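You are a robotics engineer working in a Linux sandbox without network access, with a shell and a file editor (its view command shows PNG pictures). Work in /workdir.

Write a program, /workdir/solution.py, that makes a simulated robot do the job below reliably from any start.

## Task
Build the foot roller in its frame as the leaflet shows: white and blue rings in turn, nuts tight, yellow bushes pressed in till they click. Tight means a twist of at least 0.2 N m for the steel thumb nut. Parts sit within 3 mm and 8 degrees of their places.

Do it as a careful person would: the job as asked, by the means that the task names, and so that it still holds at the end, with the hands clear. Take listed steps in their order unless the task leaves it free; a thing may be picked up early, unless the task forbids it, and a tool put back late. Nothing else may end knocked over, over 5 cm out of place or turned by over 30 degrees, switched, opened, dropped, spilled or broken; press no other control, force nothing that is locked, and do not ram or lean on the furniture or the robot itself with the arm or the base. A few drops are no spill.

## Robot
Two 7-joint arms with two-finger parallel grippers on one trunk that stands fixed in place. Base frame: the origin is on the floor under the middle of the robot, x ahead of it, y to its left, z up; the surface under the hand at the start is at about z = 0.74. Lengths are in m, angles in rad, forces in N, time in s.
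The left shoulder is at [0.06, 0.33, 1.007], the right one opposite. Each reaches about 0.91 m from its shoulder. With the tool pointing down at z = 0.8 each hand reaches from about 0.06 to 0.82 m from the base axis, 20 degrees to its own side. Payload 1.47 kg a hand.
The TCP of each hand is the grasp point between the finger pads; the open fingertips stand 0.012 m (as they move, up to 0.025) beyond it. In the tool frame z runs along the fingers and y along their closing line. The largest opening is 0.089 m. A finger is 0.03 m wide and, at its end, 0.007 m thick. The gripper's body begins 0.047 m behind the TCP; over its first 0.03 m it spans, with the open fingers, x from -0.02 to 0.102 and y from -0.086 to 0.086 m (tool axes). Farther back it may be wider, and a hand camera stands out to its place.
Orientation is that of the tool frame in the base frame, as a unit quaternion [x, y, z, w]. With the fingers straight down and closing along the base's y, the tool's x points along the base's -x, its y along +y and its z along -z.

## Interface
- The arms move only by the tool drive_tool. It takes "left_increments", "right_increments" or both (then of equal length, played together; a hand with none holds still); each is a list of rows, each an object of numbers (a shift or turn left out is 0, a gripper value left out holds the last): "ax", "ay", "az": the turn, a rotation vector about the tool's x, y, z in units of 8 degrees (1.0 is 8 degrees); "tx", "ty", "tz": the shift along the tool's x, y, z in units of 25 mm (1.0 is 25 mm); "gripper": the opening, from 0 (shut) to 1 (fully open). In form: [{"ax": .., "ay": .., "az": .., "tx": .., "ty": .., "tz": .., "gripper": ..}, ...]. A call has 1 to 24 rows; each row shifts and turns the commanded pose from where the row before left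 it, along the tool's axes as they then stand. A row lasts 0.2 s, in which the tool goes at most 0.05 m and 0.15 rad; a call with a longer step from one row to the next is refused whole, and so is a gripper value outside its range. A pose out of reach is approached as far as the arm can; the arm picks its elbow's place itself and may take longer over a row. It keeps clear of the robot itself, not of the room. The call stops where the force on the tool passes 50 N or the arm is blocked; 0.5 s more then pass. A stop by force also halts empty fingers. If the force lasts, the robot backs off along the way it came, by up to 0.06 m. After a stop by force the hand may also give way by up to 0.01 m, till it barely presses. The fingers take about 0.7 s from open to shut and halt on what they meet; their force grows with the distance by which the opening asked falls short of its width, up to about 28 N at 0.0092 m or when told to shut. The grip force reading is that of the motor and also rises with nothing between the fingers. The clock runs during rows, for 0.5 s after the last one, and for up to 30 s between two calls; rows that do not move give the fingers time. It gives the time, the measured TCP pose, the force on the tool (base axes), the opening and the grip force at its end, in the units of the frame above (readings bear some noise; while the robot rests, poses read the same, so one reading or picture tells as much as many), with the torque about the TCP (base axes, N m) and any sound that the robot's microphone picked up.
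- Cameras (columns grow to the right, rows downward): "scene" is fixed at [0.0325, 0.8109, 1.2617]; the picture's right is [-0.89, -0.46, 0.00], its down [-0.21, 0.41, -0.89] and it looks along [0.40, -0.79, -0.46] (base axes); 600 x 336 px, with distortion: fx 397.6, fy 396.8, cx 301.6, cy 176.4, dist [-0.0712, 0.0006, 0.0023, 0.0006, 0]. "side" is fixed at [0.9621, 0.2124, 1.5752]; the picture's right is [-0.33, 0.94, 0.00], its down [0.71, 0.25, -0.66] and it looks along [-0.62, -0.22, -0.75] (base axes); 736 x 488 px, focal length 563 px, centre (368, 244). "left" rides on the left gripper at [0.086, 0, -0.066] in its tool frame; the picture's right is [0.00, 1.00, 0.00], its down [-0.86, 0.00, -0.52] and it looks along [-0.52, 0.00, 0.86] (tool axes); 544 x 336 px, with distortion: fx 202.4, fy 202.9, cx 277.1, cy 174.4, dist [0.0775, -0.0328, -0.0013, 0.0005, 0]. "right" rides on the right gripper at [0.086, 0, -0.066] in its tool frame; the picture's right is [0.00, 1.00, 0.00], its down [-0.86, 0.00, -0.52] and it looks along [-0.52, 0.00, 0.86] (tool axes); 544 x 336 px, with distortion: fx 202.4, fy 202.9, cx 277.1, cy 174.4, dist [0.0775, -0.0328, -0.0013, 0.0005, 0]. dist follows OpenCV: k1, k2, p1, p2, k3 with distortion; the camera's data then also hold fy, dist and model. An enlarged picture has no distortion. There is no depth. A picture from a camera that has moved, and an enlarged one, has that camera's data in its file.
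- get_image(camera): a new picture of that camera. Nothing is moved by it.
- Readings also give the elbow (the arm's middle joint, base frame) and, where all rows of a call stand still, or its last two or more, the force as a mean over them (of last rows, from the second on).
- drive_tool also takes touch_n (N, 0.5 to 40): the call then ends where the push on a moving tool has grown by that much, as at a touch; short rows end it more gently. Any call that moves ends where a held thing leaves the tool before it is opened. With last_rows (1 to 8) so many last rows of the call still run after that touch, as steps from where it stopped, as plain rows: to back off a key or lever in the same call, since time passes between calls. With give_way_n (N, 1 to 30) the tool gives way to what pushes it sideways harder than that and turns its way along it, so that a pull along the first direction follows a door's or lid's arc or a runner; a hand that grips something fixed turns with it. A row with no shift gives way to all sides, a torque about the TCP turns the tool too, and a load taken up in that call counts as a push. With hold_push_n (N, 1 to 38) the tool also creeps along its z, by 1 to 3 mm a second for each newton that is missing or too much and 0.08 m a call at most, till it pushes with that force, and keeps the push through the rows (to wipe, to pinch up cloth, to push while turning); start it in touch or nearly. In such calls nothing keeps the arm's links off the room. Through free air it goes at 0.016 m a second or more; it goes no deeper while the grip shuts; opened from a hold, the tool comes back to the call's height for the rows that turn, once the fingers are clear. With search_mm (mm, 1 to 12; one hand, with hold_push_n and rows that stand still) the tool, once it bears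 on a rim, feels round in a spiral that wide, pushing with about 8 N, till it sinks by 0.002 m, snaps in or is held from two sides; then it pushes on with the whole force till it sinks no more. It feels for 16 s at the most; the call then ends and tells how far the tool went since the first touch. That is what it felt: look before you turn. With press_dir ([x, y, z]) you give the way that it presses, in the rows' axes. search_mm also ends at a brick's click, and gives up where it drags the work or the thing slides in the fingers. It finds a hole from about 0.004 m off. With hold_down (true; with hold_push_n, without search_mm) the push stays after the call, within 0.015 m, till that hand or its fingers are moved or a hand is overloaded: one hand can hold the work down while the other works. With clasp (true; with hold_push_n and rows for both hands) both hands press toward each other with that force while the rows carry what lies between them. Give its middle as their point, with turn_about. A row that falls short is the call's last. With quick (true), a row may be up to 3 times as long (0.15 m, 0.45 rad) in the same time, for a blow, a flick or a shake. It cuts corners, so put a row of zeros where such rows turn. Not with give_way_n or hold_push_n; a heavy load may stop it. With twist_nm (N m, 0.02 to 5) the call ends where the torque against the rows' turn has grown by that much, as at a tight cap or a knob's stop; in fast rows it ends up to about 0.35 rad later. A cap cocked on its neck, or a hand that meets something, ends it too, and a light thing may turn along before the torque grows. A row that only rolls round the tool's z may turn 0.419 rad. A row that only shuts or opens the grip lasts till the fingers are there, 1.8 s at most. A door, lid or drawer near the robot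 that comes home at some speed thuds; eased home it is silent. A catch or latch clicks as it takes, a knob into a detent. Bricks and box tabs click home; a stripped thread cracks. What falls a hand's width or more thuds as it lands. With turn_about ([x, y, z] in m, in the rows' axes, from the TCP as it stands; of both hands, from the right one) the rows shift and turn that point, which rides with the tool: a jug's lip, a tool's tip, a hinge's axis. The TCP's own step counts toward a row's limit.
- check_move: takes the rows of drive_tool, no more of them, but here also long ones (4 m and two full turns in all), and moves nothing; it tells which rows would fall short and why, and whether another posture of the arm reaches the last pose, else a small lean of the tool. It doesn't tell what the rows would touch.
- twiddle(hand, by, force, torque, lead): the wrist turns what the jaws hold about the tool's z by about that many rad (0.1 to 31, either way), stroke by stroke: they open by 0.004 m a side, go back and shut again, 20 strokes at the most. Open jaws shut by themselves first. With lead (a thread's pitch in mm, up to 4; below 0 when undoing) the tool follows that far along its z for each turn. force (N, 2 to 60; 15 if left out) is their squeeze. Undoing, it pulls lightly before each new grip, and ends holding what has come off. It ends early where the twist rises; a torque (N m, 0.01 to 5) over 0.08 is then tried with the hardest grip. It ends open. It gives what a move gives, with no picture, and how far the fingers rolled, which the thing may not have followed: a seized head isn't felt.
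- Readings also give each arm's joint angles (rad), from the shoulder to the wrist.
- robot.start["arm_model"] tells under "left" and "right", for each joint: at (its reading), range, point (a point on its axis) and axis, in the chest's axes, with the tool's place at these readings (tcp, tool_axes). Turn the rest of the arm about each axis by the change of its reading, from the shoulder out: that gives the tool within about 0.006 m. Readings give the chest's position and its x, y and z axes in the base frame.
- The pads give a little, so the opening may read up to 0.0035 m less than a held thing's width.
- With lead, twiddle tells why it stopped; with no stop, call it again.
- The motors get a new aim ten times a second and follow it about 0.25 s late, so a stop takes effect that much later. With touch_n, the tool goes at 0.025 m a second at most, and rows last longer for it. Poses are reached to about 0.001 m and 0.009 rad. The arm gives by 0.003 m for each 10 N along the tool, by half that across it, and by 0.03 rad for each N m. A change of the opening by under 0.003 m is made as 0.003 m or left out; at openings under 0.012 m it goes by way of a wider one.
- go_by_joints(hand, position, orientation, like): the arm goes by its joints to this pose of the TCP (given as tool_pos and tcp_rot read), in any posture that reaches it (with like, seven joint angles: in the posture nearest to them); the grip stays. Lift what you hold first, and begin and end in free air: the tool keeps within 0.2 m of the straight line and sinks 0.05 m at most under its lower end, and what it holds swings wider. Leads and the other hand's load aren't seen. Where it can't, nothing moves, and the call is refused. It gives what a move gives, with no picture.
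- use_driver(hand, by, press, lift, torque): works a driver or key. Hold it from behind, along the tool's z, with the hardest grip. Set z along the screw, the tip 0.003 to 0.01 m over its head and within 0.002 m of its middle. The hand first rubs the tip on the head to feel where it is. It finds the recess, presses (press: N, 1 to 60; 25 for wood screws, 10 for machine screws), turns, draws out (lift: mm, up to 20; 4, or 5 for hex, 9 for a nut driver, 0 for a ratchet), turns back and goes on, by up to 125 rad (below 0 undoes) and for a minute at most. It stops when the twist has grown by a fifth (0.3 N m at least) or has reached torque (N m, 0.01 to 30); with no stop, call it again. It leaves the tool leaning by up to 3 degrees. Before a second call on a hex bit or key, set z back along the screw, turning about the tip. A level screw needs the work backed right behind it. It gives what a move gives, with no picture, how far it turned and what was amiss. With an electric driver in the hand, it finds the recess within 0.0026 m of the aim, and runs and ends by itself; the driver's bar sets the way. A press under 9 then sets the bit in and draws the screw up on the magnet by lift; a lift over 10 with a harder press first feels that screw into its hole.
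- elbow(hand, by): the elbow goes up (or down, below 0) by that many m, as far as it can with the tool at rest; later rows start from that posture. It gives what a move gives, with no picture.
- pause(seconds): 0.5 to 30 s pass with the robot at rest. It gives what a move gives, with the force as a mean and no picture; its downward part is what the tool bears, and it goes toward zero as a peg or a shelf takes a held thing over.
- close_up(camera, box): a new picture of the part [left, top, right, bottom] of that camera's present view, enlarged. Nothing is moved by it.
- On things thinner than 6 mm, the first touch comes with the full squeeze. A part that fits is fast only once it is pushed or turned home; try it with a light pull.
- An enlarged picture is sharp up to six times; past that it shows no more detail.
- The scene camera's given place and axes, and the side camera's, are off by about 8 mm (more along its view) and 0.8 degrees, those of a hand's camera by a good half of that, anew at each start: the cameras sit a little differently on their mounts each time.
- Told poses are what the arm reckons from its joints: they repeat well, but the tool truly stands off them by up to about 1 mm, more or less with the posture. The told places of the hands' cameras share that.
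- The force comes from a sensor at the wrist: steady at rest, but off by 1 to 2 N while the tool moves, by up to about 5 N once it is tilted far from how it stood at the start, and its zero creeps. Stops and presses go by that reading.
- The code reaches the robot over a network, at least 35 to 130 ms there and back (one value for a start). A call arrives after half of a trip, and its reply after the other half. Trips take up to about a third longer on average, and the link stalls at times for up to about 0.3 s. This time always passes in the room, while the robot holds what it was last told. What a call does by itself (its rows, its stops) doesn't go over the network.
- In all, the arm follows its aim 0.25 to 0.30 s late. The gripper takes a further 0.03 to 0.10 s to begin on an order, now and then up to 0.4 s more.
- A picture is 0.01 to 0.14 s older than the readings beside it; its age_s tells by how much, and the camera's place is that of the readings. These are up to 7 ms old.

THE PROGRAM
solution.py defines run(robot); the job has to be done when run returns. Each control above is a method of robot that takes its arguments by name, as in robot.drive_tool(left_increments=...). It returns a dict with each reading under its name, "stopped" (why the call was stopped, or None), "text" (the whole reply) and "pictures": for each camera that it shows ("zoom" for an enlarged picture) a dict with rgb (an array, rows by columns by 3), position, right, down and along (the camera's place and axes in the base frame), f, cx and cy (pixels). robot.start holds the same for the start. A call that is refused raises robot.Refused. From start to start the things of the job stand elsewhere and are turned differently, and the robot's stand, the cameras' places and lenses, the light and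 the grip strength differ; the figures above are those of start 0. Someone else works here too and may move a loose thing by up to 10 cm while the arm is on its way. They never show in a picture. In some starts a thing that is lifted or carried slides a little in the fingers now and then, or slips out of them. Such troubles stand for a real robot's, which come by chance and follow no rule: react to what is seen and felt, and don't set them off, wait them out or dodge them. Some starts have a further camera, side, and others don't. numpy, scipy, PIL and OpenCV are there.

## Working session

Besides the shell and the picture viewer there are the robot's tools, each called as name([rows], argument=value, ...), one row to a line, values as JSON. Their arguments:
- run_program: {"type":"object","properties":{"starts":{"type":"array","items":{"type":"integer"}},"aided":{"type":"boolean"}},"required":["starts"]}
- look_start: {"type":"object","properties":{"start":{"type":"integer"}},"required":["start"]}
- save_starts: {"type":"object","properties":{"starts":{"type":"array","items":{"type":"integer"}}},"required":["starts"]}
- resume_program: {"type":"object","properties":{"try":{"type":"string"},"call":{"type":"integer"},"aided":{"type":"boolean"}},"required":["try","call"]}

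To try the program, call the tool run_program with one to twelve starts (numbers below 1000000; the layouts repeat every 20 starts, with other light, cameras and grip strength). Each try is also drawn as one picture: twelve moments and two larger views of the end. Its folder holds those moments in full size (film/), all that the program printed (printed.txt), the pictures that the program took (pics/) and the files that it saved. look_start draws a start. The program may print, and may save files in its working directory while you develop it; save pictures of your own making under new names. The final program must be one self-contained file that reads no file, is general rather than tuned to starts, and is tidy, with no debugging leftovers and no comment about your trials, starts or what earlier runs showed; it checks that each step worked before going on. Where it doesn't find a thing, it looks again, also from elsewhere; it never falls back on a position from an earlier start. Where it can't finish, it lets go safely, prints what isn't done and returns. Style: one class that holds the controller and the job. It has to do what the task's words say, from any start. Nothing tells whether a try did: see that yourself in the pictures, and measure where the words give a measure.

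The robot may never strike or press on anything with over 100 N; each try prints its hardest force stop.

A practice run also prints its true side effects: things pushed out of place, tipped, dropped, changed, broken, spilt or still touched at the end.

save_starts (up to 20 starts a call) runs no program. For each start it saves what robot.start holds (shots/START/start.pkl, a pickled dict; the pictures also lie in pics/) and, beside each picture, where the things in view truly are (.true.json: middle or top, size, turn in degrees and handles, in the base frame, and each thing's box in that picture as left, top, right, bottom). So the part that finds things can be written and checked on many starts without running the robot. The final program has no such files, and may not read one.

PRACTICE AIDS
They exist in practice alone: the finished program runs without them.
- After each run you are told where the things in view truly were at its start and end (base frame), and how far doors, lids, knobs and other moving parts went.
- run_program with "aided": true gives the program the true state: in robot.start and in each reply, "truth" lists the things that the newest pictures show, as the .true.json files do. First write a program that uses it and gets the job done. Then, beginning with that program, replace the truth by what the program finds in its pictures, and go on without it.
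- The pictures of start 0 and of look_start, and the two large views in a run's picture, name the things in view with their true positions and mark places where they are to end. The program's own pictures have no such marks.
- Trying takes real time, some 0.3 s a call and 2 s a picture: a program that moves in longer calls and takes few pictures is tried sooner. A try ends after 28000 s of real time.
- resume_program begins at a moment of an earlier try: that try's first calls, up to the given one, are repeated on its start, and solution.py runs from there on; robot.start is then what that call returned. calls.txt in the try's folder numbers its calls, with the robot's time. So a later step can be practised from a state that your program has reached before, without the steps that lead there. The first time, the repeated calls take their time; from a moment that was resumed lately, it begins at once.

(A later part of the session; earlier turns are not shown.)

```bash
cd /workdir && ls && ls src dev runs && cat src/00_head.py src/03_dims.py src/05_shapes.py
```

```text
__pycache__
dev
pics
runs
shots
solution.py
src
start0
dev:
base.py
cal1.py
cal2.py
cals.pkl
d0right.npy
dims.py
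dumpdata.py
ed.py
fits.py
lay.png
lay.py
layouts.pkl
layouts.py
leaf.png
lg.sh
m0.png
m1.png
m1.py
m2.png
m2.py
m3.png
m4.png
mk.sh
mont.py
o
off.py
reach.py
rect.py
stitch.py
t1.png
t2.png
t_cal.py
t_dims.py
t_dims2.py
t_find.py
t_leaf.py
tail.py
tile.py
vis.py

runs:
002_start0
003_start0
004_start0
005_start0
006_start0
007_start1
007_start13
007_start17
007_start3
007_start6
007_start9
008_start0
009_start0
010_start0
011_start2
011_start5

src:
00_head.py
03_dims.py
05_shapes.py
10_ctrl.py
20_fit.py
30_find.py
40_plan.py
50_handle.py
60_job.py
"""Builds the foot roller FR-10 in its frame, in the order of the leaflet.

Poses are 4x4 matrices in the base frame. Lengths are in metres, angles in radians.
"""
from types import SimpleNamespace

import cv2
import numpy as np
from scipy.ndimage import distance_transform_edt, maximum_filter
from scipy.spatial.transform import Rotation

MM = 0.001
DEG = np.pi / 180
UP = np.array([0.0, 0.0, 1.0])

# The robot.
SIDE = {"left": 1, "right": -1}
SHOULDER = np.array([0.06, 0.33, 1.007])
ARM_LENGTH, WRIST_BACK, WRIST_ASIDE = 0.649, 0.247, 0.076
PALM = 47 * MM
FULL_GAP, SPARE_GAP = 0.089, 0.012
ROW_SHIFT, ROW_TURN = 0.025, 8 * DEG
WRIST_RANGE = 2.65

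# The bench, mapped in square cells.
TABLE_Z, TRAVEL_Z = 0.74, 0.94
CELL = 2 * MM
SURVEY = ((0.0, 0.1), (0.0, 0.38))
MAP_X, MAP_Y = np.arange(0.1, 1.0, CELL), np.arange(-0.74, 0.74, CELL)

# The frame, from the middle of its lower plate's top; y runs along it.
FRAME_Z = 14 * MM
SHAFT_Y, POST_Y = 30 * MM, 76 * MM
COLLAR_TOP, PLATE_TOP, SHAFT_TOP, STUD_TOP = 18 * MM, 121 * MM, 137 * MM, 139 * MM
JIG_HALF = np.array([39, 116]) * MM

# The shafts' stand.
STAND_HALF = np.array([20, 68]) * MM
STAND_PITCH, STAND_TOP, STORED_SHAFT_TOP = 35 * MM, 20 * MM, 143 * MM


def pose(position=(0, 0, 0), turn=(0, 0, 0)):
    """The pose with this position and rotation vector."""
    matrix = np.eye(4)
    matrix[:3, :3] = Rotation.from_rotvec(turn).as_matrix()
    matrix[:3, 3] = position
    return matrix


def upright(position, yaw=0.0):
    """The pose of a thing that stands level."""
    return pose(position, yaw * UP)


def hand_pose(position, yaw, lean=0.0):
    """The tool pointing down; a positive lean raises its camera."""
    return upright(position, yaw) @ pose(turn=(0, np.pi + lean, 0))


def shifted(matrix, by):
    return pose(by) @ matrix


def carry(matrix, points):
    """Points taken from a pose's own frame into the frame it is given in."""
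    return np.asarray(points, float) @ matrix[:3, :3].T + matrix[:3, 3]


def distance(first, second):
    """How far apart two poses are, seen from above."""
    return np.hypot(*(first[:2, 3] - second[:2, 3]))


def turn_of(matrix):
    return Rotation.from_matrix(matrix[:3, :3]).as_rotvec()


def yaw_of(matrix):
    return np.arctan2(-matrix[0, 1], matrix[1, 1])


def wrap(angle, period=2 * np.pi):
    return (angle + period / 2) % period - period / 2


def solve(misfits, values, tolerance, rounds):
    """The values that make the misfits small; misfits over the tolerance count less and less."""
    for _ in range(rounds):
        errors = misfits(values)
        slopes = np.column_stack([misfits(values + 1e-5 * way) - errors for way in np.eye(len(values))]) / 1e-5
        weights = (1 + (errors / tolerance) ** 2) ** -0.25
        values = values - np.linalg.lstsq(slopes * weights[:, None], errors * weights, rcond=None)[0]
    return values


def unit(vectors):
    return vectors / np.maximum(np.linalg.norm(vectors, axis=-1, keepdims=True), 1e-12)


PL_X, PL_Y, PL_FOOT, PL_LX, PL_LY, PL_BIG, PL_BZ, PL_SMALL, PL_SZ = np.array([90, 23, 11, 11, 6, 8, 1, 3.5, 1]) * MM
SH_COL, SH_LOW, SH_TIP, SH_PIN = np.array([119, 123, 2.5, 4]) * MM
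# ---------------------------------------------------------------------- the shapes of the parts
# An outline is a function of the eye's place. It gives points on the part's visible edges with the
# edges' directions, six numbers a row, in the part's own frame, whose origin is the middle of its top.

def polygon(radii, angles, centre=(0, 0)):
    return np.stack([radii * np.cos(angles), radii * np.sin(angles)], -1) + centre


def circle(radius, centre=(0, 0), corners=36):
    return polygon(radius, (np.arange(corners) + 0.5) * 2 * np.pi / corners, centre)


def rectangle(half_x, half_y, centre=(0, 0)):
    return np.array([[1, 1], [-1, 1], [-1, -1], [1, -1]]) * (half_x, half_y) + centre


def ribbed(root, tip, count):
    angles = (np.arange(count)[:, None] + (0.15, 0.365, 0.635, 0.85)) * 2 * np.pi / count
    return polygon(np.tile((root, tip, tip, root), count), angles.ravel())


def rim(eye, corners, z, face=(1, 0), pieces=1):
    """The seen part of a level edge that borders a face which looks (upward, outward) by so much."""
    sides = np.roll(corners, -1, 0) - corners
    flat = (corners[:, None] + sides[:, None] * ((np.arange(pieces) + 0.5) / pieces)[:, None]).reshape(-1, 2)
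    points = np.column_stack([flat, np.full(len(flat), z)])
    along = np.column_stack([unit(sides).repeat(pieces, 0), np.zeros(len(flat))])
    normals = unit(face[0] * UP + face[1] * np.cross(along, UP))
    return np.hstack([points, along])[np.sum(normals * unit(eye - points), 1) > 0.1]


def flanks(eye, radius, low, high, centre=(0, 0), pieces=4):
    """The two sides of an upright cylinder as they stand out against the background."""
    toward = eye[:2] - centre
    angles = np.arctan2(toward[1], toward[0]) + np.array([-1, 1]) * np.arccos(radius / np.hypot(*toward).clip(radius))
    return np.array([[*spot, z, 0, 0, 1] for spot in polygon(radius, angles, centre)
                     for z in np.linspace(low, high, pieces + 2)[1:-1]])


def hexagon_hole(eye):
    return np.vstack([rim(eye, circle(9.55 * MM, corners=6), 0, pieces=5),
                      rim(eye, circle(7.17 * MM, corners=6), -2 * MM, (1, -1), pieces=8)])


def blue_outline(eye):
    return np.vstack([hexagon_hole(eye), rim(eye, ribbed(17.1 * MM, 19.1 * MM, 18), 0)])


def white_outline(eye):
    edges = [hexagon_hole(eye), rim(eye, circle(18.55 * MM), 0)]
    for spot in polygon(19.8 * MM, np.arange(6) * 60 * DEG):
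        knob = np.array([*spot, -9 * MM])
        sight = unit(eye - knob)
        across = unit(np.cross(sight, UP + 1e-6))
        spokes = circle(1, corners=18) @ np.array([across, np.cross(sight, across)])
        points = knob + 7.27 * MM * spokes
        level_with_top = points - sight * points[:, 2:] / max(sight[2], 0.05)
        seen = np.minimum(np.hypot(*points[:, :2].T), np.hypot(*level_with_top[:, :2].T)) > 20 * MM
        edges.append(np.hstack([points, np.cross(sight, spokes)])[seen])
    return np.vstack(edges)


def nut_outline(eye):
    return np.vstack([rim(eye, ribbed(12.55 * MM, 13.7 * MM, 20), 0), rim(eye, circle(3.35 * MM), 0)])


def bush_outline(eye):
    return np.vstack([rim(eye, circle(12.54 * MM), -0.35 * MM), rim(eye, circle(4.2 * MM, corners=24), 0),
                      rim(eye, circle(12.54 * MM), -9.5 * MM, (0, 1)), flanks(eye, 12.54 * MM, -9.5 * MM, 0)])


def plate_outline(eye):
    edge, foot = (rim(eye, rectangle(PL_X, PL_Y), z, (0, way), pieces=24) for z, way in ((0, -1), (-PL_FOOT, 1)))
    edges = [rim(eye, rectangle(PL_LX, PL_LY), 0, pieces=10), edge[np.abs(edge[:, :2]).min(1) < 17 * MM],
             edge[np.abs(edge[:, 0]) < 84 * MM], foot[np.abs(foot[:, 0]) < 84 * MM]]
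    for x in (-1, 1):
        edges += [rim(eye, circle(PL_BIG, (x * SHAFT_Y, 0), 24), -PL_BZ, (1, -1)),
                  rim(eye, circle(PL_SMALL, (x * POST_Y, 0), 16), -PL_SZ, (1, -1))]
    return np.vstack(edges)


def shaft_outline(eye):
    collar = rim(eye, circle(11 * MM), -SH_COL)
    sight = unit(eye[:2])
    hidden = (np.abs(collar[:, :2] @ (sight[1], -sight[0])) < 7.5 * MM) & (collar[:, :2] @ sight < 0)
    return np.vstack([rim(eye, circle(SH_TIP, corners=16), 0), flanks(eye, SH_PIN, -23 * MM, -3 * MM, pieces=10),
                      collar[~hidden], rim(eye, circle(11 * MM), -SH_LOW, (0, 1))])


def frame_outline(eye):
    """The frame's label and white bushes; its origin is the middle of the lower plate's top."""
    edges = [rim(eye, rectangle(5.08 * MM, 15.08 * MM, (-19 * MM, 0)), 0, pieces=12)]
    for centre in ((0, -SHAFT_Y), (0, SHAFT_Y)):
        bush = circle(12.03 * MM, centre)
        edges += [rim(eye, bush, 0, (0, 1)), rim(eye, bush, 13.45 * MM, (0, -1)),
                  flanks(eye, 12.03 * MM, 0, 13.45 * MM, centre),
                  rim(eye, circle(4.1 * MM, centre, 24), 12.35 * MM, (1, -1))]
    return np.vstack(edges)


def part_kind(name, outline, height, half, width, hold, period):
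    """Sizes in mm: half its footprint, its width in the grip, the fingertips' height over its underside.

    A part is gripped along its own y, and fits the same way after a turn by its period (degrees).
    """
    return SimpleNamespace(name=name, outline=outline, height=height * MM, half=np.array(half) * MM,
                           width=width * MM, hold=hold * MM, period=period * DEG)


SHAFT = part_kind("shaft", shaft_outline, 136, (11, 11), 12, 78, 60)
WHITE = part_kind("white ring", white_outline, 18, (27, 27), 49, 4, 60)
BLUE = part_kind("blue ring", blue_outline, 18, (19, 19), 37, 4, 60)
PLATE = part_kind("top plate", plate_outline, 11, (90, 23), 46, 2.5, 180)
NUT = part_kind("thumb nut", nut_outline, 15, (14, 14), 27, 4, 18)
BUSH = part_kind("yellow bush", bush_outline, 16, (12.5, 12.5), 25, 7.5, 15)


def fingertip(gap):
    """How far the fingertips stand beyond the TCP."""
    return 25 * MM - 13 * MM * (gap / FULL_GAP) ** 3.2


def gripper_boxes(gap):
    """The gripper's +y half with the wrist, as boxes: from and to along the tool's x, y and z."""
    pad, tip = gap / 2 / MM, fingertip(gap) / MM
    return MM * np.array([[-15, 15, pad, pad + 10, tip - 22, tip], [-15, 15, pad, pad + 19, -20, tip - 22],
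                          [-13, 13, pad, pad + 30, -35, -15], [-13, 13, 0, pad + 42, -75, -35],
                          [-25, 25, 0, 54, -80, -47], [-32, 32, 0, 54, -115, -75], [-39, 39, 0, 54, -170, -115],
                          [-58, 0, 0, 18, -116, -77], [0, 102, 0, 23, -115, -47], [-60, 60, 0, 60, -300, -170]])


def column(place, half, top):
    """Points that fill a thing from the bench up; a square footprint stands for a round one."""
    if half[0] == half[1]:
        flat = np.vstack([circle(half[0], corners=int(half[0] / MM) + 2), circle(half[0] / 2, corners=8)])
    else:
        flat = np.stack(np.meshgrid(*(np.linspace(-h, h, int(h / (3.5 * MM)) + 2) for h in half)), -1).reshape(-1, 2)
    flat = flat @ place[:2, :2].T + place[:2, 3]
    return np.vstack([np.column_stack([flat, np.full(len(flat), z)]) for z in np.arange(top, TABLE_Z, -12 * MM)])
```

```bash
cd /workdir && cat src/10_ctrl.py src/20_fit.py
```

```text
class FootRoller:
    """The controller of both arms and the job they do. One hand works at a time."""

    def __init__(self, robot):
        self.robot = robot
        self.state = robot.start
        self.hand = "right"
        self.aim = self.tool()
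        self.lens = {hand: robot.start["pictures"][hand] for hand in SIDE}
        self.mount = {hand: np.linalg.inv(self.tool(hand)) @ self.told_camera(self.lens[hand]) for hand in SIDE}
        self.mount_error = {hand: np.eye(4) for hand in SIDE}
        self.frames = {}      # the frame's pose as each arm measures it
        self.stand, self.stand_score = None, 0.35
        self.things = []      # loose parts where they were last seen
        self.fitted = []      # parts that are in, with their poses in the frame
        self.held = None      # the part in the hand, with its pose in the tool's frame
        self.mat = np.zeros((len(MAP_X), len(MAP_Y)), bool)

    @property
    def frame(self):
        return self.frames[self.hand]

    # ------------------------------------------------------------------ the arms

    def reading(self, name, hand=None):
        return np.asarray(self.state[f"{hand or self.hand}_{name}"])

    def tool(self, hand=None):
        """The measured pose of a hand's TCP."""
        return pose(self.reading("tool_pos", hand), Rotation.from_quat(self.reading("tcp_rot", hand)).as_rotvec())

    @staticmethod
    def shoulder(hand):
        return SHOULDER * (1, SIDE[hand], 1)

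    def bearing(self, hand, point):
        """The direction in which a point lies from a hand's shoulder."""
        away = point - self.shoulder(hand)
        return np.arctan2(away[1], away[0])

    def wrist_angle(self, hand, target):
        """Roughly where the last joint stands when the tool is at this pose."""
        return wrap(SIDE[hand] * (yaw_of(target) - self.bearing(hand, target[:3, 3])) - np.pi)

    def spare_reach(self, hand, target):
        """How far the arm is from being stretched out at this pose."""
        toward = self.shoulder(hand) - carry(target, (0, 0, -WRIST_BACK))
        along = toward @ target[:3, 2]
        return ARM_LENGTH - np.hypot(along, np.linalg.norm(toward - along * target[:3, 2]) - WRIST_ASIDE)

    def reaches(self, hand, target):
        """Whether a hand can take this pose, and the same one at the height of travel."""
        above = shifted(target, max(TRAVEL_Z - target[2, 3], 0) * UP)
        return (min(self.spare_reach(hand, target), self.spare_reach(hand, above)) > 10 * MM
                and abs(self.wrist_angle(hand, target)) < WRIST_RANGE
                and SIDE[hand] * self.bearing(hand, target[:3, 3]) > -72 * DEG)

    def drawn_in(self, target):
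        """The pose, moved toward the shoulder as far as the reach asks."""
        inward = -unit((target[:3, 3] - self.shoulder(self.hand)) * (1, 1, 0))
        return next(place for place in (shifted(target, inward * by) for by in np.arange(0, 1, 0.005))
                    if self.spare_reach(self.hand, place) > 12 * MM)

    def path(self, targets, speed):
        """Poses, one for each row, along straight legs that start and end gently."""
        start, poses, side = self.aim, [], SIDE[self.hand]
        joint = self.reading("joint angles")[6]
        wrist = joint + wrap(self.wrist_angle(self.hand, start) - joint)
        for end in targets:
            sweep = self.bearing(self.hand, end[:3, 3]) - self.bearing(self.hand, start[:3, 3])
            swing = wrap(yaw_of(end) - yaw_of(start))
            if abs(swing) + abs(sweep) > 0.6:
                swing = side * (self.wrist_angle(self.hand, end) - wrist) + sweep
            wrist += side * (swing - sweep)
            rest = turn_of(np.linalg.inv(upright((0, 0, 0), swing) @ start) @ end)
            shift = end[:3, 3] - start[:3, 3]
            length = max(np.linalg.norm(shift) / (0.2 * speed), np.hypot(swing, np.linalg.norm(rest)) / 0.135)
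            count = int(np.ceil(length)) + (2 if length > 1 else 0) or 1
            steps = np.minimum(np.minimum(np.arange(1, count + 1), np.arange(count, 0, -1)), 3)
            for share in np.cumsum(steps) / steps.sum():
                step = upright((0, 0, 0), share * swing) @ start @ pose(turn=share * rest)
                step[:3, 3] = start[:3, 3] + share * shift
                poses.append(step)
            start = end
        return poses

    def play(self, poses, gap=None, **options):
        """Drives the hand through the poses; returns why it stopped early, or None."""
        for first in range(0, len(poses), 24):
            before, rows = self.aim, []
            for target in poses[first:first + 24]:
                step = np.linalg.inv(before) @ target
                values = np.concatenate([step[:3, 3] / ROW_SHIFT, turn_of(step) / ROW_TURN])
                rows.append(dict(zip(("tx", "ty", "tz", "ax", "ay", "az"), np.round(values, 5).tolist())))
                before = target
            if gap is not None:
                rows[0]["gripper"] = float(np.clip(gap / FULL_GAP, 0, 1))
            self.state = self.robot.drive_tool(**{f"{self.hand}_increments": rows}, **options)
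            miss = np.linalg.inv(before) @ self.tool()
            trust = 1.0 if self.state["stopped"] or np.linalg.norm(miss[:3, 3]) > 3 * MM else 0.5
            self.aim = before @ pose(trust * miss[:3, 3], trust * turn_of(miss))
            if self.state["stopped"]:
                return self.state["stopped"]
        return None

    def move(self, *targets, gap=None, speed=0.2, rest=1):
        """Moves through free air and rests there for some rows."""
        stopped = self.play(self.path(targets, speed) + [targets[-1]] * rest, gap)
        if stopped or np.linalg.norm(self.tool()[:3, 3] - targets[-1][:3, 3]) > 8 * MM:
            raise RuntimeError(f"the {self.hand} arm did not arrive: {stopped or 'out of reach'}")

    def feel(self, target, force, speed=0.02):
        """Moves slowly toward a pose; tells whether it met something on the way."""
        return self.play(self.path([target], speed), touch_n=force) is not None

    def grip(self, gap):
        self.play([self.aim], gap)

    def raised(self, target, height=TRAVEL_Z):
        return shifted(target, max(height - target[2, 3], 0) * UP)

    def travel(self, target, gap=None, rest=1):
        """Goes to a pose over everything that stands on the bench, keeping in front of the leaflet."""
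        legs = [self.raised(self.aim), self.raised(target), target]
        if self.frames and abs(target[1, 3] - self.aim[1, 3]) > 0.05:
            limit = max(frame[0, 3] for frame in self.frames.values()) + 0.12
            legs[1:1] = [shifted(leg, (limit - leg[0, 3], 0, 0)) for leg in legs[:2] if leg[0, 3] > limit]
        self.move(*[leg for leg, last in zip(legs, [self.aim] + legs) if not np.allclose(leg, last)] or [target],
                  gap=gap, rest=rest)

    def park(self):
        side = SIDE[self.hand]
        self.travel(hand_pose((0.33, side * 0.52, 1.03), side * 2.4), rest=0)

    def use(self, hand):
        """Makes this hand the working one, with the other out of its way."""
        if hand != self.hand:
            self.park()
            self.hand = hand
            self.aim = self.tool()

    # ------------------------------------------------------------------ the cameras

    @staticmethod
    def told_camera(picture):
        axes = np.array([picture["right"], picture["down"], picture["along"]]).T
        return pose(picture["position"], Rotation.from_matrix(axes).as_rotvec())

    def view(self, picture):
        """A picture of the hand's camera with its corrected place and the tool's pose at that time."""
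        told = self.told_camera(picture)
        return SimpleNamespace(
            rgb=picture["rgb"], told=told, camera=told @ self.mount_error[self.hand],
            tool=told @ np.linalg.inv(self.mount[self.hand]), dist=picture.get("dist"),
            focal=np.array([picture["f"], picture.get("fy", picture["f"])]),
            centre=np.array([picture["cx"], picture["cy"]]) - 0.5)

    @staticmethod
    def project(view, points, camera=None):
        """Pixel coordinates of points."""
        camera = view.camera if camera is None else camera
        local = (np.asarray(points) - camera[:3, 3]) @ camera[:3, :3]
        flat = local[..., :2] / np.maximum(local[..., 2:], 1e-3)
        if view.dist is not None:
            k1, k2, p1, p2, k3 = view.dist
            x, y = flat[..., 0], flat[..., 1]
            r2 = np.minimum(x * x + y * y, 2.7)
            radial = 1 + r2 * (k1 + r2 * (k2 + r2 * k3))
            flat = np.stack([x * radial + 2 * p1 * x * y + p2 * (r2 + 2 * x * x),
                             y * radial + 2 * p2 * x * y + p1 * (r2 + 2 * y * y)], -1)
        return flat * view.focal + view.centre

    def wide(self):
        return self.view(self.robot.get_image(camera=self.hand)["pictures"][self.hand])

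    def zoom(self, outline, place, margin):
        """An enlarged picture of an outline with a margin round it."""
        lens = self.view(self.lens[self.hand])
        lens.camera = self.tool() @ self.mount[self.hand] @ self.mount_error[self.hand]
        pixels, size = self.trace(lens, outline, place)[1], np.array(lens.rgb.shape[1::-1])
        part = np.max((np.ptp(pixels, axis=0) + 2 * margin * self.scale(lens, place)) / size)
        if part > 0.8:
            return self.wide()
        half = size / 2 * max(part, 1 / 6)
        middle = np.clip((pixels.min(0) + pixels.max(0)) / 2, half, size - half)
        box = np.round(np.concatenate([middle - half, middle + half])).astype(int).tolist()
        return self.view(self.robot.close_up(camera=self.hand, box=box)["pictures"]["zoom"])

    # ------------------------------------------------------------------ fitting outlines to pictures

    def trace(self, view, outline, place):
        """An outline's points in the part's frame, their pixels and their normals in the picture."""
        edges = outline(carry(np.linalg.inv(place), view.camera[:3, 3]))
        pixels = self.project(view, carry(place, edges[:, :3]))
        ahead = self.project(view, carry(place, edges[:, :3] + 0.1 * MM * edges[:, 3:]))
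        return edges[:, :3], pixels, unit(ahead - pixels) @ [[0, 1], [-1, 0]]

    @staticmethod
    def scale(view, place):
        """Pixels for each metre at a place."""
        return view.focal[0] / max((place[:3, 3] - view.camera[:3, 3]) @ view.camera[:3, 2], 0.02)

    @staticmethod
    def slopes(view, blur):
        """The change of colour across the picture along its columns and rows, in units of its grain."""
        smooth = cv2.GaussianBlur(np.sqrt(view.rgb.astype(np.float32) + 10), (0, 0), blur)
        slopes = np.stack(np.gradient(smooth, axis=(1, 0)), -1)
        return slopes / (np.median(np.sqrt(np.sum(slopes ** 2, (2, 3)))) + 0.02 / blur)

    def search(self, view, outline, guess, slack, step):
        """The pose on a grid round a guess at which the outline lies best on the picture's edges."""
        slopes = self.slopes(view, max(0.8, 0.35 * step * self.scale(view, guess)))
        across = np.linalg.norm(slopes @ polygon(1, np.arange(8) * np.pi / 8).T.astype(np.float32), axis=2)
        across = np.maximum(across - np.roll(across, 4, 2), 0)
        merit = np.pad(across / (across + 4), ((1, 1), (1, 1), (0, 0)))
        radius = np.linalg.norm(self.trace(view, outline, guess)[0], axis=1).mean()
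        ticks = [np.linspace(-s, s, 2 * int(s / size + 0.5) + 1) * (s >= size / 2)
                 for s, size in zip(slack, [step] * 3 + [step / radius] * 3)]
        shifts, turns = (np.stack(np.meshgrid(*three), -1).reshape(-1, 3) for three in (ticks[:3], ticks[3:]))
        best = (-1, guess)
        for turn in turns:
            place = guess @ pose(turn=turn)
            points, _, normals = self.trace(view, outline, place)
            bins = np.round(np.arctan2(normals[:, 1], normals[:, 0]) * 8 / np.pi).astype(int) % 8
            pixels = self.project(view, carry(place, points) + (shifts @ guess[:3, :3].T)[:, None])
            cells = np.clip(np.round(pixels).astype(int) + 1, 0, np.array(merit.shape[1::-1]) - 1)
            scores = merit[cells[..., 1], cells[..., 0], bins].mean(1)
            if scores.max() > best[0]:
                best = (scores.max(), guess @ pose(shifts[scores.argmax()], turn))
        return best[1]

    def match(self, view, slopes, outline, place, reach):
        """The picture's edges within reach of an outline, and the share of the outline that lies on one."""
        points, pixels, normals = self.trace(view, outline, place)
        scale, size = self.scale(view, place), np.array(slopes.shape[1::-1])
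        inside = np.all((pixels > 2) & (pixels < size - 3), 1)
        if inside.sum() < 0.3 * len(points):
            return SimpleNamespace(view=view, points=points[:0], normals=normals[:0], levels=np.zeros(0), share=0.0)
        points, pixels, normals = points[inside], pixels[inside], normals[inside]
        offsets = np.linspace(-1, 1, 25) * max(reach * scale, 2.0)
        spots = (pixels[:, None] + offsets[:, None] * normals[:, None]).astype(np.float32)
        samples = np.stack([cv2.remap(np.ascontiguousarray(slopes[..., axis]), spots, None, cv2.INTER_CUBIC)
                            for axis in (0, 1)], -1)
        across, along = (np.linalg.norm(np.einsum("nkca,na->nkc", samples, way), axis=2)
                         for way in (normals, normals @ [[0, 1], [-1, 0]]))
        before, here, after = across[:, :-2], across[:, 1:-1], across[:, 2:]
        peaks = (here >= before) & (here > after) & (here > 2.0) & (here > 1.3 * along[:, 1:-1])
        merit = peaks * np.sqrt(here) * np.exp(-(offsets[1:-1] / offsets[-1]) ** 2)
        found = np.flatnonzero(merit.max(1) > 0)
        at = (found, merit.argmax(1)[found])
        vertex = (after[at] - before[at]) / (2 * (2 * here[at] - before[at] - after[at]))
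        offset = offsets[at[1] + 1] + vertex * (offsets[1] - offsets[0])
        return SimpleNamespace(view=view, points=points[found], normals=normals[found],
                               levels=np.sum(pixels[found] * normals[found], 1) + offset,
                               share=np.sum(np.abs(offset) < max(0.25 * MM * scale, 0.7)) / len(points))

    def misfit(self, matches, place, camera=None):
        """How far the matched edges lie from the outline, in millimetres."""
        pixels = self.project(matches.view, carry(place, matches.points), camera)
        return (np.sum(pixels * matches.normals, 1) - matches.levels) / (self.scale(matches.view, place) * MM)

    def fit(self, view, outline, guess, slack, play=0.0, step=0.8 * MM):
        """Finds a part in a picture; gives its pose and the share of its outline that is seen there.

        The part is sought within slack of the guess, in shifts along and turns about its own axes.
        The fine fit may also use the further play.
        """
        place = self.search(view, outline, guess, slack, step)
        spread = np.maximum(slack, play) + np.zeros(6)
        free, slopes = spread > 0, self.slopes(view, 1.0)
        start = np.linalg.inv(guess) @ place
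        values = np.concatenate([start[:3, 3], turn_of(start)])[free] / spread[free]

        def placed(values):
            change = np.zeros(6)
            change[free] = values * spread[free]
            return guess @ pose(change[:3], change[3:])

        for reach in (1.5 * step, 0.8 * MM, 0.5 * MM, 0.4 * MM):
            matches = self.match(view, slopes, outline, placed(values), reach)
            values = solve(lambda v: np.concatenate([self.misfit(matches, placed(v)), 0.2 * v]), values, 0.2 * reach / MM, 4)
        matches = self.match(view, slopes, outline, placed(values), 0.4 * MM)
        return SimpleNamespace(pose=placed(values), share=matches.share, matches=matches)

    def sight(self, outline, guess, slack, play=0.0, step=0.8 * MM):
        """Takes a close picture of where a part should be and fits its outline there."""
        return self.fit(self.zoom(outline, guess, max(slack[:3]) + 5 * MM), outline, guess, slack, play, step)
```

```bash
cd /workdir && cat src/30_find.py src/40_plan.py
```

```text
    # ------------------------------------------------------------------ finding things on the bench

    def chart(self, view):
        """Maps of the bench that tell where a picture shows each colour."""
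        spots = np.stack(np.meshgrid(MAP_X, MAP_Y, [TABLE_Z + 12 * MM], indexing="ij"), -1)[:, :, 0]
        pixels = self.project(view, spots).astype(np.float32)
        sight = unit(spots - view.camera[:3, 3])
        seen = ((sight @ view.camera[:3, 2] > 0.55) & (sight[..., 2] < -0.5)
                & np.all((pixels > 1) & (pixels < np.array(view.rgb.shape[1::-1]) - 2), -1))
        cover = np.zeros(view.rgb.shape[:2], np.uint8)
        for part in self.fitted:
            box = [(*corner, z) for corner in rectangle(*part.kind.half) for z in (0, -part.kind.height)]
            corners = self.project(view, carry(self.frame @ part.pose, box)).clip(-9999, 9999)
            cv2.fillConvexPoly(cover, cv2.convexHull(corners.astype(np.int32)), 1)
        seen &= cv2.remap(cover, pixels, None, cv2.INTER_NEAREST) == 0
        smooth = cv2.GaussianBlur(view.rgb.astype(np.float32), (0, 0), 0.6) + 4
        colour = cv2.remap(smooth, pixels, None, cv2.INTER_LINEAR)
        red, green, blue = colour.transpose(2, 0, 1)
        mat = seen & (green > 1.3 * red) & (green > 1.03 * blue)
        light = colour.mean(2) / (np.median(colour.mean(2)[mat]) if mat.any() else 100)
        ring = seen & (blue > 1.25 * green) & (blue > 1.7 * red)
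        yellow = seen & (red > 2.1 * blue) & (green > 1.7 * blue) & (red > 0.9 * green)
        tan = seen & ~yellow & (red > 1.3 * blue) & (red > 0.95 * green) & (light > 1)
        grey = seen & ~(mat | ring | yellow | tan)
        return SimpleNamespace(seen=seen, mat=mat, blue=ring, yellow=yellow, tan=tan,
                               white=grey & (light > 1.35), steel=grey & (light > 0.75), dark=grey & (light < 1.1))

    @staticmethod
    def share_in(mask, outer, inner=0.0):
        """For each cell, the share of a mask in a ring about it."""
        steps = np.arange(-int(outer / CELL), int(outer / CELL) + 1) * CELL
        radii = np.hypot(*np.meshgrid(steps, steps))
        kernel = ((radii <= outer) & (radii >= inner)).astype(np.float32)
        return cv2.filter2D(mask.astype(np.float32), -1, kernel / kernel.sum())

    @staticmethod
    def cell(points):
        """The map's rows and columns of points."""
        cells = np.round((np.asarray(points)[..., :2] - (MAP_X[0], MAP_Y[0])) / CELL).astype(int)
        return cells[..., 0].clip(0, len(MAP_X) - 1), cells[..., 1].clip(0, len(MAP_Y) - 1)

    def best_block(self, chart, mask, half, yaws, likely):
        """The best of the likely places for a rectangle of one colour on the mat, with its score."""
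        cells = np.argwhere(likely)
        middles = cells[::len(cells) // 1500 + 1] * CELL + (MAP_X[0], MAP_Y[0])
        grid = np.stack(np.meshgrid(*(np.arange(2 * MM - h, h, 5 * MM) for h in half + 15 * MM)), -1).reshape(-1, 2)
        beyond = np.max(np.abs(grid) - half, 1)
        best = (0.0, np.eye(4))
        for yaw in yaws if len(cells) else ():
            spots = middles[:, None] + grid @ upright((0, 0, 0), yaw)[:2, :2].T
            scores = mask[self.cell(spots[:, beyond < 0])].mean(1) * chart.mat[self.cell(spots[:, beyond > 4 * MM])].mean(1)
            if scores.max() > best[0]:
                best = (scores.max(), upright((*middles[scores.argmax()], TABLE_Z), yaw))
        return best

    def spot_parts(self, chart):
        """The loose parts that a chart shows."""
        label = (self.share_in(chart.white, 6 * MM) > 0.3) & (self.share_in(chart.dark, 22 * MM, 14 * MM) > 0.5)
        score, place = self.best_block(chart, chart.dark, PLATE.half, np.arange(0, 180, 5) * DEG, label)
        things = [SimpleNamespace(kind=PLATE, pose=shifted(place, PLATE.height * UP), score=score)] if score > 0.55 else []
        for kind, mask, hole, body in ((WHITE, chart.white, 8, 19), (BLUE, chart.blue, 8, 17),
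                                       (BUSH, chart.yellow, 5, 11), (NUT, chart.steel, 4, 11)):
            margin = kind.half[0] + 11 * MM, kind.half[0] + 4 * MM
            scores = self.share_in(mask, body * MM, hole * MM) - self.share_in(mask, *margin)
            scores = cv2.GaussianBlur(scores, (0, 0), 1) * (self.share_in(chart.mat, *margin) > 0.35)
            for row, col in np.argwhere((scores > 0.76) & (scores == maximum_filter(scores, 15))):
                place = upright((MAP_X[row], MAP_Y[col], TABLE_Z + kind.height))
                things.append(SimpleNamespace(kind=kind, pose=place, score=scores[row, col]))
        return things

    def on_fixture(self, point):
        """Whether a point lies over the jig or the shafts' stand."""
        return any(place is not None and np.all(np.abs(carry(np.linalg.inv(place), point)[:2]) < half + 6 * MM)
                   for place, half in ((self.frame, JIG_HALF), (self.stand, STAND_HALF)))

    def look_round(self):
        """Takes a wide picture and brings the list of loose parts up to date."""
        chart = self.chart(self.wide())
        self.mat |= chart.mat
        bare = self.share_in(chart.mat, 12 * MM) > 0.75
        self.things = [thing for thing in self.things if not bare[self.cell(thing.pose[:3, 3])]]
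        for new in self.spot_parts(chart):
            if not self.on_fixture(new.pose[:3, 3]):
                same = [old for old in self.things if distance(old.pose, new.pose) < 22 * MM]
                if all(new.score > old.score - 0.1 for old in same):
                    self.things = [old for old in self.things if distance(old.pose, new.pose) >= 22 * MM] + [new]
        return chart

    def look_from_over(self, point, height=TRAVEL_Z, lean=0.3, turn=0.0):
        """Puts the camera over a point, as nearly as the arm allows, and looks round."""
        bearing = self.bearing(self.hand, point)
        out = max(np.hypot(*(point - self.shoulder(self.hand))[:2]) - 0.06, 0.3)
        spot = self.shoulder(self.hand)[:2] + polygon(out, bearing)
        self.travel(self.drawn_in(hand_pose((*spot, height), bearing + np.pi + turn, lean)), gap=FULL_GAP)
        return self.look_round()

    def find_frame(self):
        """Finds the frame roughly: a dark block with white marks in its middle."""
        for x, y in ((0.45, -0.1), (0.45, 0.08), (0.55, -0.2), (0.35, -0.3)):
            self.travel(hand_pose((x, y, 1.05), np.pi, 0.45), gap=FULL_GAP)
            chart = self.chart(self.wide())
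            likely = (self.share_in(chart.white, 40 * MM) > 0.09) & (self.share_in(chart.dark, 40 * MM) > 0.4)
            score, place = self.best_block(chart, chart.seen & ~chart.mat, JIG_HALF, np.arange(-30, 31, 5) * DEG, likely)
            if score > 0.8:
                return shifted(place, FRAME_Z * UP)
        raise RuntimeError("the frame was not found")

    def calibrate(self, guess):
        """Measures the frame's pose and the camera's seat on the hand from views of the frame."""
        side, sets = SIDE[self.hand], []
        near_yaw = side * self.bearing(self.hand, guess[:3, 3]) + 0.55
        for x, y, z, yaw, lean in ((-0.02, 0, 0.94, np.pi, 0.4), (0.03, -0.07, 0.95, np.pi, 0),
                                   (-0.05, 0, 1.03, np.pi, 0), (-0.07, 0.1, 0.95, np.pi, 0),
                                   (0, 0, 0.93, 4.1, 0), (-0.02, 0, 0.95, 2.1, -0.3),
                                   (0, 0, 0.93, 1.05, 0), (0, 0, 0.93, near_yaw, 0)):
            self.move(self.drawn_in(hand_pose((guess[0, 3] + x, guess[1, 3] + side * y, z), side * yaw, lean)), rest=3)
            slack = (12 * MM, 12 * MM, 0, 0, 0, 0) if sets else (18 * MM, 18 * MM, 0, 0, 0, 5 * DEG)
            seen = self.sight(frame_outline, guess, slack, (0, 0, 6 * MM, 0.03, 0.03, 0.03), 1.2 * MM)
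            if seen.share > 0.6:
                guess = guess if sets else upright((*seen.pose[:2, 3], guess[2, 3]), yaw_of(seen.pose))
                sets.append(seen.matches)
        if len(sets) < 6:
            raise RuntimeError(f"the {self.hand} camera did not see the frame well enough")

        def solution(values):
            return pose(values[:3], values[3:6]), upright(guess[:3, 3] + values[6:9], yaw_of(guess) + values[9])

        def misfits(values):
            error, frame = solution(values)
            return np.concatenate([self.misfit(matches, frame, matches.view.told @ error) for matches in sets])

        values = solve(misfits, np.zeros(10), 0.15, 12)
        self.mount_error[self.hand], self.frames[self.hand] = solution(values)

    def survey(self, spots, turn=0.0):
        """Looks over the working hand's side of the bench, from spots given from the frame."""
        for x, y in spots:
            chart = self.look_from_over(self.frame[:3, 3] + (x, SIDE[self.hand] * y, 0), 1.05, 0.45, turn)
            score, place = self.best_block(chart, chart.tan, np.array([18, 55]) * MM, np.arange(-90, 90, 5) * DEG,
                                           self.share_in(chart.tan, 14 * MM) > 0.7)
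            if score > self.stand_score:
                self.stand_score, self.stand = score, place

    # ------------------------------------------------------------------ planning grips

    def depth_in_clutter(self):
        """For each cell, how far it lies inside the leaflet, the bins or unseen ground behind the jig."""
        free = cv2.morphologyEx(self.mat.astype(np.uint8), cv2.MORPH_CLOSE, np.ones((33, 33), np.uint8))
        return distance_transform_edt((free == 0) & (MAP_X[:, None] > self.frame[0, 3] + 0.1)) * CELL

    def obstacles(self, without=None):
        """Points in everything that the gripper must not touch."""
        frame, floor = self.frame, self.frame[2, 3]
        points = [column(frame, JIG_HALF, floor + 5 * MM)]
        for side in (-1, 1):
            points += [column(frame @ pose((0, side * POST_Y, 0)), (6 * MM, 6 * MM), floor + STUD_TOP),
                       column(frame @ pose((0, side * SHAFT_Y, 0)), (12 * MM, 12 * MM), floor + COLLAR_TOP)]
        if self.stand is not None:
            points.append(column(self.stand, STAND_HALF, TABLE_Z + STAND_TOP))
        points += [column(frame @ part.pose, part.kind.half, floor + part.pose[2, 3]) for part in self.fitted]
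        points += [column(thing.pose, thing.kind.half, thing.pose[2, 3]) for thing in self.things if thing is not without]
        depth = self.depth_in_clutter()[::3, ::3]
        rows, cols = np.nonzero((depth > 0) & (depth < 0.08))
        return np.vstack(points + [np.column_stack([MAP_X[3 * rows], MAP_Y[3 * cols], TABLE_Z + depth[rows, cols] / 0.3])])

    @staticmethod
    def room(target, gap, points, load=None):
        """How far the gripper at a pose, and a part that it carries, stay from the points."""
        local, boxes = carry(np.linalg.inv(target), points), gripper_boxes(gap)
        if load:
            corners = carry(load.pose, [(*xy, z) for xy in rectangle(*load.kind.half) for z in (0, -load.kind.height)])
            boxes = np.vstack([boxes, np.column_stack([corners.min(0), corners.max(0)]).ravel()])
        local[:, 1] = np.abs(local[:, 1])
        local = local[(local[:, 1] < 0.12) & (np.abs(local[:, 0]) < 0.13), None]
        outside = np.maximum(boxes[:, ::2] - local, local - boxes[:, 1::2])
        return np.min(np.linalg.norm(outside.clip(0), axis=2) + outside.max(2).clip(None, 0), initial=0.03)

    def way_is_free(self, target, points):
        """Whether the hand can carry its part straight to a pose."""
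        rooms = (self.room(place, self.held.kind.width, points, self.held) for place in [self.aim] + self.path([target], 0.15))
        least = min(next(rooms) - MM, 10 * MM)
        return self.reaches(self.hand, target) and all(room > least for room in rooms)

    @staticmethod
    def grip_pose(kind, lean=0.0):
        """The tool's pose in the frame of the part that it grips."""
        hold = kind.hold + max(15 * MM * abs(np.sin(lean)) - 2 * MM, 0)
        return hand_pose((0, 0, hold - kind.height), 0, lean) @ pose((-10 * MM * np.sin(lean), 0, -fingertip(kind.width)))

    def seat_turn(self, hand, kind, seat):
        """The seat, turned so that the jaws can close across the frame, or None if the hand cannot serve it."""
        options = []
        for turn in np.arange(0, 2 * np.pi - 0.01, 2 * np.pi if kind is PLATE else kind.period):
            place = seat @ upright((0, 0, 0), turn)
            target = place @ self.grip_pose(kind)
            askew = abs(wrap(yaw_of(place) - yaw_of(self.frame) - np.pi / 2, np.pi))
            if self.reaches(hand, target):
                options.append((4 * askew + abs(self.wrist_angle(hand, target)), len(options), place))
        return min(options)[2] if options else None

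    def plan_grip(self, thing, seat):
        """Chooses the hand, the side of the part and the lean with which there is room to take it."""
        kind, points, options = thing.kind, self.obstacles(thing), []
        serves = {hand: self.seat_turn(hand, kind, seat) is not None for hand in SIDE}
        for lean in (0, 0.15, -0.15, 0.3, -0.3, 0.45, 0.6):
            for turn in np.arange(0, 2 * np.pi - 0.01, kind.period):
                place = thing.pose @ upright((0, 0, 0), turn)
                target = place @ self.grip_pose(kind, lean)
                hands = [hand for hand in SIDE if self.reaches(hand, target)]
                room = self.room(target, kind.width + SPARE_GAP, points) if hands else 0
                for hand in hands:
                    cost = (-min(room, 12 * MM) / (4 * MM) + 10 * (room < 3 * MM) + 3 * (lean != 0 or not serves[hand])
                            + 2 * abs(lean) + 0.5 * (hand != self.hand) + 0.3 * abs(self.wrist_angle(hand, target) + 0.5)
                            + 4 * (kind is SHAFT) * abs(wrap(yaw_of(place) - yaw_of(self.stand) - np.pi / 2, np.pi))
                            + 10 * max(-SIDE[hand] * (place[1, 3] - self.frame[1, 3]), 0))
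                    options.append(SimpleNamespace(cost=cost, room=room, hand=hand, place=place, lean=lean,
                                                   direct=lean == 0 and serves[hand]))
            if any(option.direct and option.room > 6 * MM for option in options):
                break
        best = min(options, key=lambda option: option.cost, default=None)
        if best is None or best.room < -3 * MM:
            raise RuntimeError(f"there is no room or reach to grip the {kind.name}")
        return best

    def bare_spots(self, points):
        """Spots on the bare mat where the held part could lie, and the room that it would have there."""
        kind = self.held.kind
        taken = cv2.morphologyEx(self.mat.astype(np.uint8), cv2.MORPH_CLOSE, np.ones((9, 9), np.uint8)) == 0
        taken[self.cell(points)] = True
        clear = distance_transform_edt(~taken)[::8, ::8] * CELL - kind.half.mean()
        rows, cols = np.nonzero(clear > 10 * MM)
        heights = np.full(len(rows), self.frame[2, 3] - FRAME_Z + kind.height)
        return np.column_stack([MAP_X[8 * rows], MAP_Y[8 * cols], heights]), clear[rows, cols]

    def free_place(self, hand):
        """A pose on the bare mat for the held part, from which a hand can take it with upright fingers."""
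        kind, points, now = self.held.kind, self.obstacles(), self.tool() @ self.held.pose
        spots, clear = self.bare_spots(points)
        for spot in spots[np.argsort(np.linalg.norm(spots - now[:3, 3], axis=1) - 8 * np.minimum(clear, 0.05))]:
            if self.reaches(hand, hand_pose(spot, self.bearing(hand, spot) + np.pi)):
                for turn in (0, 1, -1, 2, -2, 3):
                    place = upright(spot, yaw_of(now) + turn)
                    target = place @ np.linalg.inv(self.held.pose)
                    if (self.reaches(self.hand, target)
                            and self.room(shifted(target, 5 * MM * UP), kind.width + SPARE_GAP, points, self.held) > 10 * MM):
                        return place
        raise RuntimeError(f"there is no free place for the {kind.name}")
```

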